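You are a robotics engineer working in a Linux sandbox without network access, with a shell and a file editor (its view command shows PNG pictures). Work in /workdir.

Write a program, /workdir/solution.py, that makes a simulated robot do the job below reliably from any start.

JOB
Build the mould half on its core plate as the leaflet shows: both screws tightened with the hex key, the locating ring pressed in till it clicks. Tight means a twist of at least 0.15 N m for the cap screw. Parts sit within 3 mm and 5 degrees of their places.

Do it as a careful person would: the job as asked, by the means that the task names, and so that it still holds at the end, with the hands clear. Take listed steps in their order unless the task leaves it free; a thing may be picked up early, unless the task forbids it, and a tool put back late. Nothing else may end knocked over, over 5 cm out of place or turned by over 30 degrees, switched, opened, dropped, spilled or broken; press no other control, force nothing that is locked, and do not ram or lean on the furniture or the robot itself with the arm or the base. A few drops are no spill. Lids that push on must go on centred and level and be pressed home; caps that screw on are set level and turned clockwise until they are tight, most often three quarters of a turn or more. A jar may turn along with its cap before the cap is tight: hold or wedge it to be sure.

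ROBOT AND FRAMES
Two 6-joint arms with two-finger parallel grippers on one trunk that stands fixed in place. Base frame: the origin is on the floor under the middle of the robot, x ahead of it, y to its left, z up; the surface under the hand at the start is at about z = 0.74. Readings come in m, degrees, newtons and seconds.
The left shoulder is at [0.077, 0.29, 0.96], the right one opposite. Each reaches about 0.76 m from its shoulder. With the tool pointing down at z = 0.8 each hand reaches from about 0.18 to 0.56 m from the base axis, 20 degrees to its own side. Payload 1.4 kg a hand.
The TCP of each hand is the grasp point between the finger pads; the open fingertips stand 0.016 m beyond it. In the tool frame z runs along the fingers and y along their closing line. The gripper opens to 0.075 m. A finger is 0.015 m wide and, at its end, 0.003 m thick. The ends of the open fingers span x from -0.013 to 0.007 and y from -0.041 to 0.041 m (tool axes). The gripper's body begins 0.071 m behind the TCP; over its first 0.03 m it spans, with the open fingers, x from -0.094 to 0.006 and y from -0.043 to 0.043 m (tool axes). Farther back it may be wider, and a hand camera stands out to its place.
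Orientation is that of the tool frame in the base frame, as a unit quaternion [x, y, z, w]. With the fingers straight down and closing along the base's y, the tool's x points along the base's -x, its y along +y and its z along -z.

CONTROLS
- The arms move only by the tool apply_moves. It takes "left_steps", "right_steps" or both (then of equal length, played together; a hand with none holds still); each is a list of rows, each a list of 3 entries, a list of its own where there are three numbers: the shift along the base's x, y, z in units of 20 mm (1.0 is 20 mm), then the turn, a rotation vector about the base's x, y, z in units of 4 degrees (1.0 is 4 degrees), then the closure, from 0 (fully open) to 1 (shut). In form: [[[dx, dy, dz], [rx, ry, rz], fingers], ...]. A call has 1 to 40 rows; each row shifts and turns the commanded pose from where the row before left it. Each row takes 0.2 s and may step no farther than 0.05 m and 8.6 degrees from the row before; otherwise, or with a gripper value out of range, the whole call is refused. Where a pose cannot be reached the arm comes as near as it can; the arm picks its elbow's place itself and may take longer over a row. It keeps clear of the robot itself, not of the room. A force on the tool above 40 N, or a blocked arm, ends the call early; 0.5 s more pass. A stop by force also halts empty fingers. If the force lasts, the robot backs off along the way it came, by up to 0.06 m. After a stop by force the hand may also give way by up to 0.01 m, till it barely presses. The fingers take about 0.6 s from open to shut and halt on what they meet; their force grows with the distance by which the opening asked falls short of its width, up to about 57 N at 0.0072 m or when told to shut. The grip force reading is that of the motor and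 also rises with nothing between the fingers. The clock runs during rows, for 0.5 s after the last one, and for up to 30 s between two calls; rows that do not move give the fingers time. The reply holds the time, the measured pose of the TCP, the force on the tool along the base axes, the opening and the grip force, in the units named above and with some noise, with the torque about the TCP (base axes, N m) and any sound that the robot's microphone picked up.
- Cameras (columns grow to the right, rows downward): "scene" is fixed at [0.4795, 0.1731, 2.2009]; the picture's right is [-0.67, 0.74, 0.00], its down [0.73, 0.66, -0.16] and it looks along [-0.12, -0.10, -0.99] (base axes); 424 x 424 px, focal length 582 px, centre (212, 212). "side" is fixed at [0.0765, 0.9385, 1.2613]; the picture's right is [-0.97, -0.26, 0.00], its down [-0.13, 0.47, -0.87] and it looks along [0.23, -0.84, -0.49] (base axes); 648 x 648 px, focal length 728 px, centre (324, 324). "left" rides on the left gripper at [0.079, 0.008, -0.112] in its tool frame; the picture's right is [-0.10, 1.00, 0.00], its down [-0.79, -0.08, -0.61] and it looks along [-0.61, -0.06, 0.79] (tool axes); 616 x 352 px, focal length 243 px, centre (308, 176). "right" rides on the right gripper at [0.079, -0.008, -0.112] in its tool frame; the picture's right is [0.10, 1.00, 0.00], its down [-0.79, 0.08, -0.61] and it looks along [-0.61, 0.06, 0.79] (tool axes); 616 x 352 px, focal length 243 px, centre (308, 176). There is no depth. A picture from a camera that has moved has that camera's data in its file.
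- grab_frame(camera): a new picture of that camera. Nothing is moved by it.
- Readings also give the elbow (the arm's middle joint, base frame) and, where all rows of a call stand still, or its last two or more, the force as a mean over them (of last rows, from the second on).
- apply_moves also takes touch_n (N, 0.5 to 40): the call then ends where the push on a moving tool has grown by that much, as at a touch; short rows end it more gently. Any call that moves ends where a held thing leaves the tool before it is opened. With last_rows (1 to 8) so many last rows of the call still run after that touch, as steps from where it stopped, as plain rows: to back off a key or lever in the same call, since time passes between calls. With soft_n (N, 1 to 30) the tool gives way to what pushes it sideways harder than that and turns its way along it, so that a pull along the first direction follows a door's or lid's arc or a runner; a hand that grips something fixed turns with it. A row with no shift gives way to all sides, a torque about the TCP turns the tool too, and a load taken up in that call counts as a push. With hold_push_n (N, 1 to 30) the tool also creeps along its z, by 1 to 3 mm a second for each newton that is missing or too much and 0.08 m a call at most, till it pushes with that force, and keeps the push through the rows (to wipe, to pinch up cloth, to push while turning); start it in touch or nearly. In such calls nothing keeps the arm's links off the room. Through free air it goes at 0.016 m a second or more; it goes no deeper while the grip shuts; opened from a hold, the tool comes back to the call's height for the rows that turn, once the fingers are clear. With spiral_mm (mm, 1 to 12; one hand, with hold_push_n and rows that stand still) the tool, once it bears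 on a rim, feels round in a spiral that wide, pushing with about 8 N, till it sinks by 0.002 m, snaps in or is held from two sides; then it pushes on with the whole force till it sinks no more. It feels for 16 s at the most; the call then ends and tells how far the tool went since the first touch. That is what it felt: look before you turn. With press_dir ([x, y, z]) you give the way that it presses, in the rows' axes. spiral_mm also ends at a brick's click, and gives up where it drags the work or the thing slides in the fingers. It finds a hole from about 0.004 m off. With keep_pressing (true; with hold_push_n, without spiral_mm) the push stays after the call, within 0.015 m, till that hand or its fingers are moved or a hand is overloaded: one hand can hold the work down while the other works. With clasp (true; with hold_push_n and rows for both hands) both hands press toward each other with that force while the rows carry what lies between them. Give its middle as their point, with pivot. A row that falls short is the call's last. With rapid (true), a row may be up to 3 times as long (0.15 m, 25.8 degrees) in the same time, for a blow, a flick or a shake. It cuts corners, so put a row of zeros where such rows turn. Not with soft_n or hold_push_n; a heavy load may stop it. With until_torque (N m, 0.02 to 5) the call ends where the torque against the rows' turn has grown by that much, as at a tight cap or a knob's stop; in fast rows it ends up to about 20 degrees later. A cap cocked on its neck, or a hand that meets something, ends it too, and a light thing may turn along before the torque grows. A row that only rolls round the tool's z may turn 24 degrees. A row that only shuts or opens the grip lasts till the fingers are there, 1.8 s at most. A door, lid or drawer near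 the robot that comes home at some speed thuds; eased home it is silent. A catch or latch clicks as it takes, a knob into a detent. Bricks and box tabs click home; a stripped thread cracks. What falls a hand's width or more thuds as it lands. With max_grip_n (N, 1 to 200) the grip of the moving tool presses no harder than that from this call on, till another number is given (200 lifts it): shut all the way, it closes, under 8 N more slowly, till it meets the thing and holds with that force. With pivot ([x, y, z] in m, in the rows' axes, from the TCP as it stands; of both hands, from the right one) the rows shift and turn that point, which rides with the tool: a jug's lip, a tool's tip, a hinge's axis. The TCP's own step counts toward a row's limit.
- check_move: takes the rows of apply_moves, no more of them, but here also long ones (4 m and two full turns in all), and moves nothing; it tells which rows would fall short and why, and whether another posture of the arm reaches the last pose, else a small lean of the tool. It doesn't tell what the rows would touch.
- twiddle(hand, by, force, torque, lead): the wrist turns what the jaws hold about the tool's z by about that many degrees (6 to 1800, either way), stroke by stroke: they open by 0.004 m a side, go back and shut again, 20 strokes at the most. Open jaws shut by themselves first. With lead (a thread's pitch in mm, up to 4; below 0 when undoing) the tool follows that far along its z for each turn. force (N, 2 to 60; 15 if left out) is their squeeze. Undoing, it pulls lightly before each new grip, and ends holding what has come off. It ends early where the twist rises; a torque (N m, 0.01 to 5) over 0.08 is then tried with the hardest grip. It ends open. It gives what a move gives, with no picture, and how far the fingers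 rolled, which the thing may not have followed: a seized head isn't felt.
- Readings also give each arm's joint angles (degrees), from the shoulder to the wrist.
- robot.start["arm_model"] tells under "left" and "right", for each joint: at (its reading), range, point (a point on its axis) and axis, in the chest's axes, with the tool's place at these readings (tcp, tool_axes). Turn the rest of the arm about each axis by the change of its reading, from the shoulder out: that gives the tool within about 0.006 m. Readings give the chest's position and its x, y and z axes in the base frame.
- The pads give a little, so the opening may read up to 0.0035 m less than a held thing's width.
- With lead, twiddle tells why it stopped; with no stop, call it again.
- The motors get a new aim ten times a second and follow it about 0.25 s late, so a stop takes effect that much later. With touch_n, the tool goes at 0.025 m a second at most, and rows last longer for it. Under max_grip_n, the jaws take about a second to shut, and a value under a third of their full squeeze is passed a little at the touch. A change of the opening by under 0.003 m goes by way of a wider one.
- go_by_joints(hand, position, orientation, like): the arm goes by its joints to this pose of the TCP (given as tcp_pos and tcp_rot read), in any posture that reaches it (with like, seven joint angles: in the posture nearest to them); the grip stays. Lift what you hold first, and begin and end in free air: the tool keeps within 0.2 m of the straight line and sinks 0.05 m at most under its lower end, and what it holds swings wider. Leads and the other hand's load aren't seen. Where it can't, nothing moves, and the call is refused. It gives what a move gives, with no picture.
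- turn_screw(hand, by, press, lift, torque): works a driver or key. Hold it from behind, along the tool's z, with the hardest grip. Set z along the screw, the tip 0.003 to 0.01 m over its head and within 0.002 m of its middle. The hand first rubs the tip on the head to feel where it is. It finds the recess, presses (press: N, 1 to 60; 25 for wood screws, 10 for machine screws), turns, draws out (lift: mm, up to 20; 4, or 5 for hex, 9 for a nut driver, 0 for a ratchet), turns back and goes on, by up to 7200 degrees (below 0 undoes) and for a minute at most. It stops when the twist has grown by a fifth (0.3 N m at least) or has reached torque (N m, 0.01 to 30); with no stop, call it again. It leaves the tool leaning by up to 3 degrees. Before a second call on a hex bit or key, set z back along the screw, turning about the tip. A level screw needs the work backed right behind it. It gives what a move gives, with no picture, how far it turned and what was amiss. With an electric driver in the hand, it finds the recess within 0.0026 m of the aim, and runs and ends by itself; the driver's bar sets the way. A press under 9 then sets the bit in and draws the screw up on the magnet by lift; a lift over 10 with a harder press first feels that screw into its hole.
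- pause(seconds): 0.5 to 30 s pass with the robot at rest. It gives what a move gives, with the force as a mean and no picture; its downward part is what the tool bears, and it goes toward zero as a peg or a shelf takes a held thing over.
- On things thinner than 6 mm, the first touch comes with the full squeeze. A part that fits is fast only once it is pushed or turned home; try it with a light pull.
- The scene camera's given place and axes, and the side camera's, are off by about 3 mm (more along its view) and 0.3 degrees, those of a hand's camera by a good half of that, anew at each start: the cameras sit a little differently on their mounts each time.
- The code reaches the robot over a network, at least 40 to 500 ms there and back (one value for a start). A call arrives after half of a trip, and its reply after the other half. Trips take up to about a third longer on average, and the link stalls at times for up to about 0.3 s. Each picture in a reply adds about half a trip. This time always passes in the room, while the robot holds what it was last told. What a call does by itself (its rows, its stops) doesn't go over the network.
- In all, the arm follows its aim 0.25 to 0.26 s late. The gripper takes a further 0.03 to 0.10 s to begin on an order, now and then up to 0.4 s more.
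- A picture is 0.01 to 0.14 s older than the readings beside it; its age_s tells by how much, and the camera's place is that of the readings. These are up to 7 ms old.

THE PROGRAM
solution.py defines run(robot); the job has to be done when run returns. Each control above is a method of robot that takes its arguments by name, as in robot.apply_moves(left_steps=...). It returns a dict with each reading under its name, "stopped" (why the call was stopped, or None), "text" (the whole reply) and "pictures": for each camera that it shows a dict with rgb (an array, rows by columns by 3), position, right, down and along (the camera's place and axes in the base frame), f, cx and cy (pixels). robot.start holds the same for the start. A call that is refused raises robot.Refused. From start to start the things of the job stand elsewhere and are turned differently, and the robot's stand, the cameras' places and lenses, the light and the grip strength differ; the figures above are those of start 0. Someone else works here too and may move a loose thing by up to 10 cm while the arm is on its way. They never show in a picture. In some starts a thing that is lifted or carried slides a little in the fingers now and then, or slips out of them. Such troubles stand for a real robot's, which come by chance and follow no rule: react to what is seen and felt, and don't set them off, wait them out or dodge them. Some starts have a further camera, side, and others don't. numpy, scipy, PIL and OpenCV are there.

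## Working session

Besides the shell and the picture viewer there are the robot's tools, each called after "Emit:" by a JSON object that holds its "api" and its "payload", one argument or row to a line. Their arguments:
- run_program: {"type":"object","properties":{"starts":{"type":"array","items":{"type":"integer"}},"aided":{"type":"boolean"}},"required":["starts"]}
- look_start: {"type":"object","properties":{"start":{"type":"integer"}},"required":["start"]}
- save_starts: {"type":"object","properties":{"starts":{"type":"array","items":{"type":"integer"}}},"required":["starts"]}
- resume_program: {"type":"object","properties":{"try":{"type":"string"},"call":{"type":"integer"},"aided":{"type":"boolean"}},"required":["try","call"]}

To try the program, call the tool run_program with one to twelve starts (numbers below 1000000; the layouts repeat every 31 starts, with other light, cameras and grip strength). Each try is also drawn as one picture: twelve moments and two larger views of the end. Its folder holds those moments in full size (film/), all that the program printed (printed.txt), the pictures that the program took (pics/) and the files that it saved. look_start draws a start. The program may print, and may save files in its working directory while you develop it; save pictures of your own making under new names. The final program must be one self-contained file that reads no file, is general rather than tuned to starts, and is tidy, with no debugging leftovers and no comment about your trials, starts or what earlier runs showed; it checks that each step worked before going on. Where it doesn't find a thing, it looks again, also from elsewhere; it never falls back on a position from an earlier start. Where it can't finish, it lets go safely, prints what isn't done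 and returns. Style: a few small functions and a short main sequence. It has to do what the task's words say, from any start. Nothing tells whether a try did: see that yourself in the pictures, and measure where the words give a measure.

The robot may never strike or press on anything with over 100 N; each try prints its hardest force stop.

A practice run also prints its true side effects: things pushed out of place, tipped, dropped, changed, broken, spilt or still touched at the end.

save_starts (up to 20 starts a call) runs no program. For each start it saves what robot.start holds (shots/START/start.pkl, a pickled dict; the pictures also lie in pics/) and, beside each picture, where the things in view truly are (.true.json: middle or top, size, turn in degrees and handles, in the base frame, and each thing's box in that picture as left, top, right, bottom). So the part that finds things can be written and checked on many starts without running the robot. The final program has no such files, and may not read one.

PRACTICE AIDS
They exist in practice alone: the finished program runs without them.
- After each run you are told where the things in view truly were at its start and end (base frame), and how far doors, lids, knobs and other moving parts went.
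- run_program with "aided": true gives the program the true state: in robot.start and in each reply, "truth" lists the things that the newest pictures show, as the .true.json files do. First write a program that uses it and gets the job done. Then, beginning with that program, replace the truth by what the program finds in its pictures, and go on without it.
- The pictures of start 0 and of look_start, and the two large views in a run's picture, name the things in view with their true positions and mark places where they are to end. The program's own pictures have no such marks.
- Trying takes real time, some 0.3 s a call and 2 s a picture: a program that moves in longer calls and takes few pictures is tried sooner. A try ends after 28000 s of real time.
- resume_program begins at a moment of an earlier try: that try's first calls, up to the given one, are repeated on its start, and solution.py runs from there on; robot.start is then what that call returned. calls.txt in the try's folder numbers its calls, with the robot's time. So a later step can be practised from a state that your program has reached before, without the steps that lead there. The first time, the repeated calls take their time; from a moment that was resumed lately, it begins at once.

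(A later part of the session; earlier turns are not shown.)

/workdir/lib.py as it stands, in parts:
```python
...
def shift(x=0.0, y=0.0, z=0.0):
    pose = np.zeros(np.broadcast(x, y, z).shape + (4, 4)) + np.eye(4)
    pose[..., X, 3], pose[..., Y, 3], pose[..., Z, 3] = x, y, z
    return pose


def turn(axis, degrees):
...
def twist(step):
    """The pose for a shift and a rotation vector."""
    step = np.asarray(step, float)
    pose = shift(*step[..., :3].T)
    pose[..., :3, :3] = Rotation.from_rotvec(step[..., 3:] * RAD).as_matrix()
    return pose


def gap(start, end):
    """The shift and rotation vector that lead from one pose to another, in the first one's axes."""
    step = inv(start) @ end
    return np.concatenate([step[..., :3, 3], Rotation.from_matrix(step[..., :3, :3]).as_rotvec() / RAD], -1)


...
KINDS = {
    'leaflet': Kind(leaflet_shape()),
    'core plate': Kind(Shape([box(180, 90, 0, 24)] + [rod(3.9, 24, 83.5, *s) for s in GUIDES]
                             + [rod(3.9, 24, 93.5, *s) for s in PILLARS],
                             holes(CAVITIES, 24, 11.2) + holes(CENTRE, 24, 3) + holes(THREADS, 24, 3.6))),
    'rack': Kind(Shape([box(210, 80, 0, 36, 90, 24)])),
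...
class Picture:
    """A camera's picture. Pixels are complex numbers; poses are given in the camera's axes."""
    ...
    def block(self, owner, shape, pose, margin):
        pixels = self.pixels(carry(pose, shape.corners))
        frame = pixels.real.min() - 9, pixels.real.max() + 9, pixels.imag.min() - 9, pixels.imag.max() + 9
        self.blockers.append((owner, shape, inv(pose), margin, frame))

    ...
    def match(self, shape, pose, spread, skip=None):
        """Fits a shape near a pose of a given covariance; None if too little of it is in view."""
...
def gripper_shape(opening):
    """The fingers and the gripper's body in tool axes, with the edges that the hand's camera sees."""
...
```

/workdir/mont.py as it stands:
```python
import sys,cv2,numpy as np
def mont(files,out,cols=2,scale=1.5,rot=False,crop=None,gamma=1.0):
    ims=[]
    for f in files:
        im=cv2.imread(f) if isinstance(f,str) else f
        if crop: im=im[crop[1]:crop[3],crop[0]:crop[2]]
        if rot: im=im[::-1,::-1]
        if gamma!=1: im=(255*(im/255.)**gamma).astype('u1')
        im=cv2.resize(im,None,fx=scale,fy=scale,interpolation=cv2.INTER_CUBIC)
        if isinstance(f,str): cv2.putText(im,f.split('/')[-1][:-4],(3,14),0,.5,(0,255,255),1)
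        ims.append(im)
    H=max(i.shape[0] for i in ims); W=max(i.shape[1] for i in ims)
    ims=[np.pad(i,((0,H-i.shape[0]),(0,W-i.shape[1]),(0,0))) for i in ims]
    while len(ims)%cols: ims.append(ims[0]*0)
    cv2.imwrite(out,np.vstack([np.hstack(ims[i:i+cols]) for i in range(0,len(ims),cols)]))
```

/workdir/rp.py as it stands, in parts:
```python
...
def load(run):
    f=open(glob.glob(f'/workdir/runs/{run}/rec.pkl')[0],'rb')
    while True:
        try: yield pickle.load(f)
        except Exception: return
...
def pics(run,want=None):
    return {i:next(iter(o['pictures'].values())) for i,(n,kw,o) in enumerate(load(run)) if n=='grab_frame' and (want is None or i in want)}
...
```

View /workdir/v/a.png

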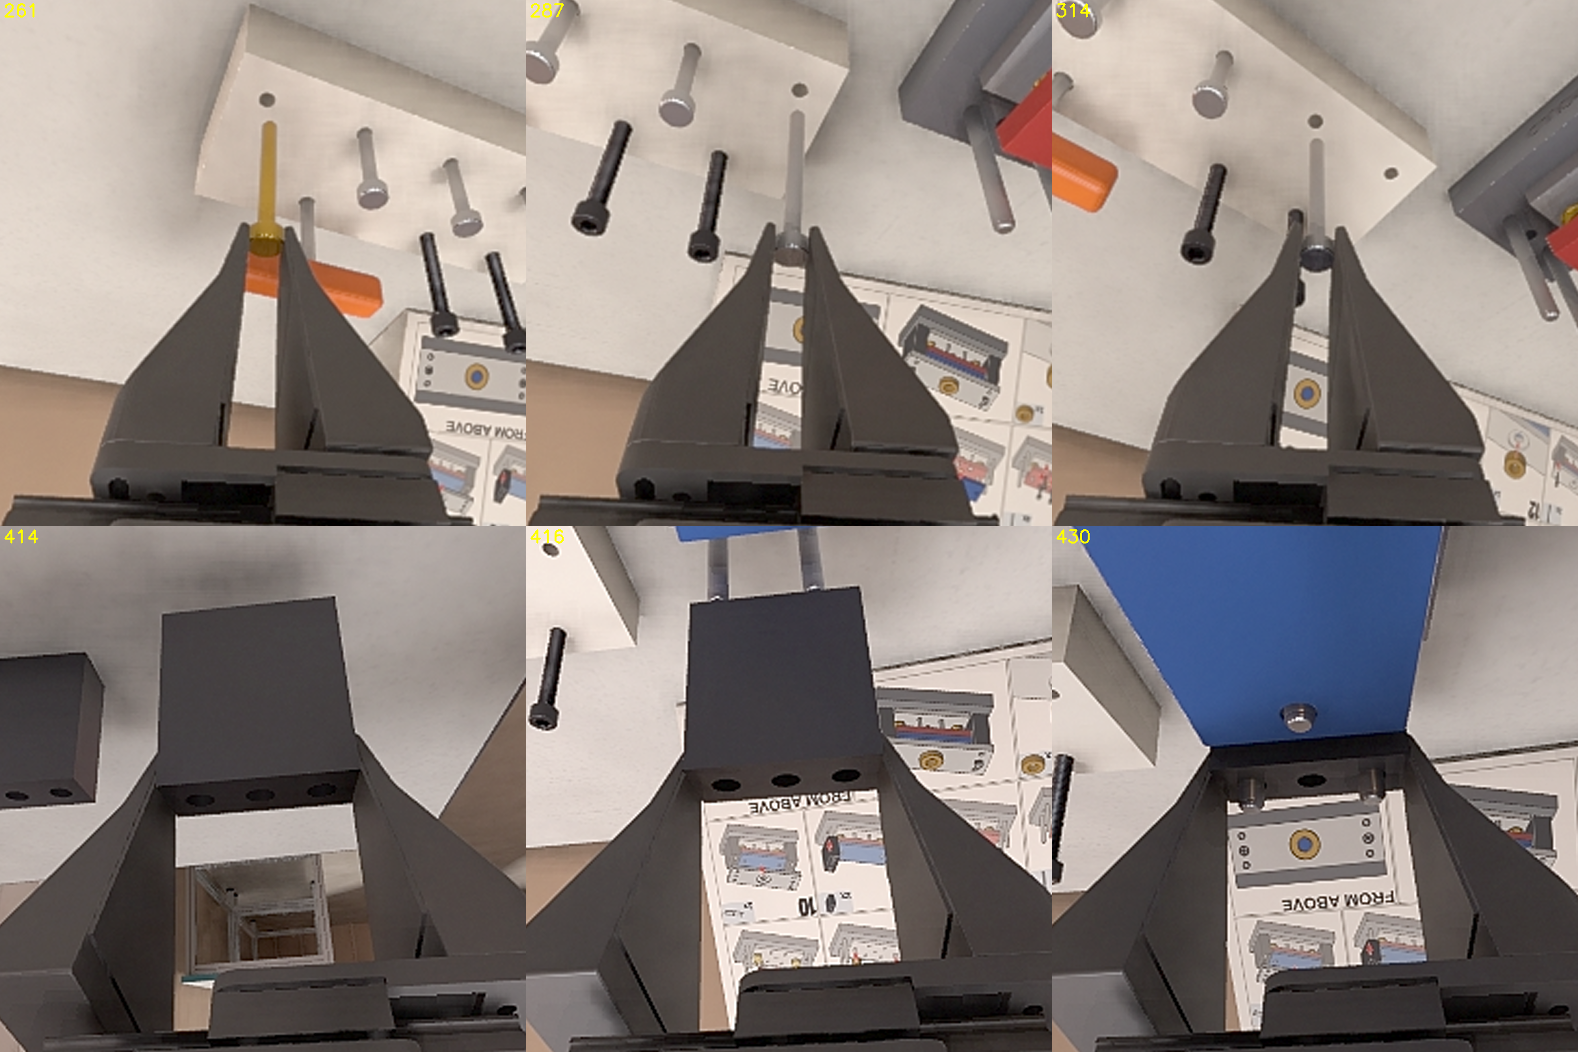

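```bash
cd /workdir && python - <<'EOF'
from rp import *
P=pics('009_start13',[261,287,314,339,362,414,416,418])
def mount(s): return shift(79.1,8*s,-112.4)@turn(Z,90+5.6*s)@turn(X,-37.73)
sh=KINDS['spacer block'].shape; G=shift(0,0,53)@turn(Y,150)@shift(z=-10); M=inv(mount(1))@inv(G)
for n in (414,416,418):
    p=Picture(P[n]); p.block(0,gripper_shape(55),inv(mount(1)),1); m=p.match(sh,M,np.diag([3,3,3,2,2,2])**2); print(n,gap(shift(z=53),twist(m.step)@shift(z=53)),m[2:]); M=M@twist(m.step)
ims=[]
for n in (261,287,314,339,362):
    im=P[n]['rgb'][60:125,290:330,::-1]; ims.append(cv2.resize(cv2.normalize(im,None,0,255,cv2.NORM_MINMAX),None,fx=7,fy=7,interpolation=cv2.INTER_CUBIC))
mont(ims,'v/a.png',5,1)
for run,k in (('009_start22',9),('009_start4',9)):
  last=None
  for i,(n,kw,o) in enumerate(load(run)):
    if o.get('truth'):
        c=sorted(tuple(t['centre']) for t in o['truth'] if t['name']=='core insert')
        new=[x for x in c if last is not None and x not in last]; last=(last or set())|set(c)
        if new and run[-2:]=='22': print(i,new)
    if run[-2:]=='22' and n=='apply_moves' and i>52: print(i,o['time'],o['right_tcp_pos'])
print(o['text'][:150],'...',o['text'][-300:],o['right_tcp_pos'],list(o))
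EOF
```

```text
414 [-1.61 -0.86 -0.3  -0.23  0.21 -0.29] (0.9296984724421122, 0.8878281622911695, 0.5425083341838751)
416 [ 0.26  0.03 -4.98  0.3  -0.34  0.29] (0.8497917926209267, 0.9236276849642004, 2.8770626406429103)
418 [-0.11  0.04  0.09 -0.06 -0.06 -0.07] (0.8561294129829489, 0.8926014319809069, 0.0041782241801555054)
54 94.7 [0.1748, -0.5473, 0.9469]
56 97.2 [0.2896, -0.4332, 0.9451]
58 99.2 [0.2894, -0.4332, 0.9451]
59 [(0.587, -0.166, 0.751)]
59 105.3 [0.5124, -0.2148, 0.8198]
time: 206.7
left_tcp_pos: [0.1293, 0.5601, 1.0105]
left_tcp_rot: [-0.605, 0.792, 0.052, 0.067]
left_ft_force: [-0.2, 0.4, 0.2]
left_moment: [0.02, 0.0 ... 3097, 1.1916]
right joints allow a turn about the tool's z of: [80.0, -160.0]
chest position: [-0.0002, -0.0001, 0.9601]
chest axes: [[1.0, 0.0, 0.0], [0.0, 1.0, 0.0], [0.0, 0.0, 1.0]]
heard: thud
stopped in row 9 (right hand): the held thing left the tool; the commanded pose is now the measured one [0.3923, -0.2773, 0.8846] ['stopped', 'text', 'time', 'left_tcp_pos', 'left_tcp_rot', 'left_ft_force', 'left_moment', 'left_gripper_width', 'left_finger_force', 'left_joint angles', 'left_elbow', 'right_tcp_pos', 'right_tcp_rot', 'right_ft_force', 'right_moment', 'right_gripper_width', 'right_finger_force', 'right_joint angles', 'right_elbow', "right joints allow a turn about the tool's z of", 'chest position', 'chest axes', 'heard', 'stopped in row 9 (right hand)', 'truth', 'pictures']
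```

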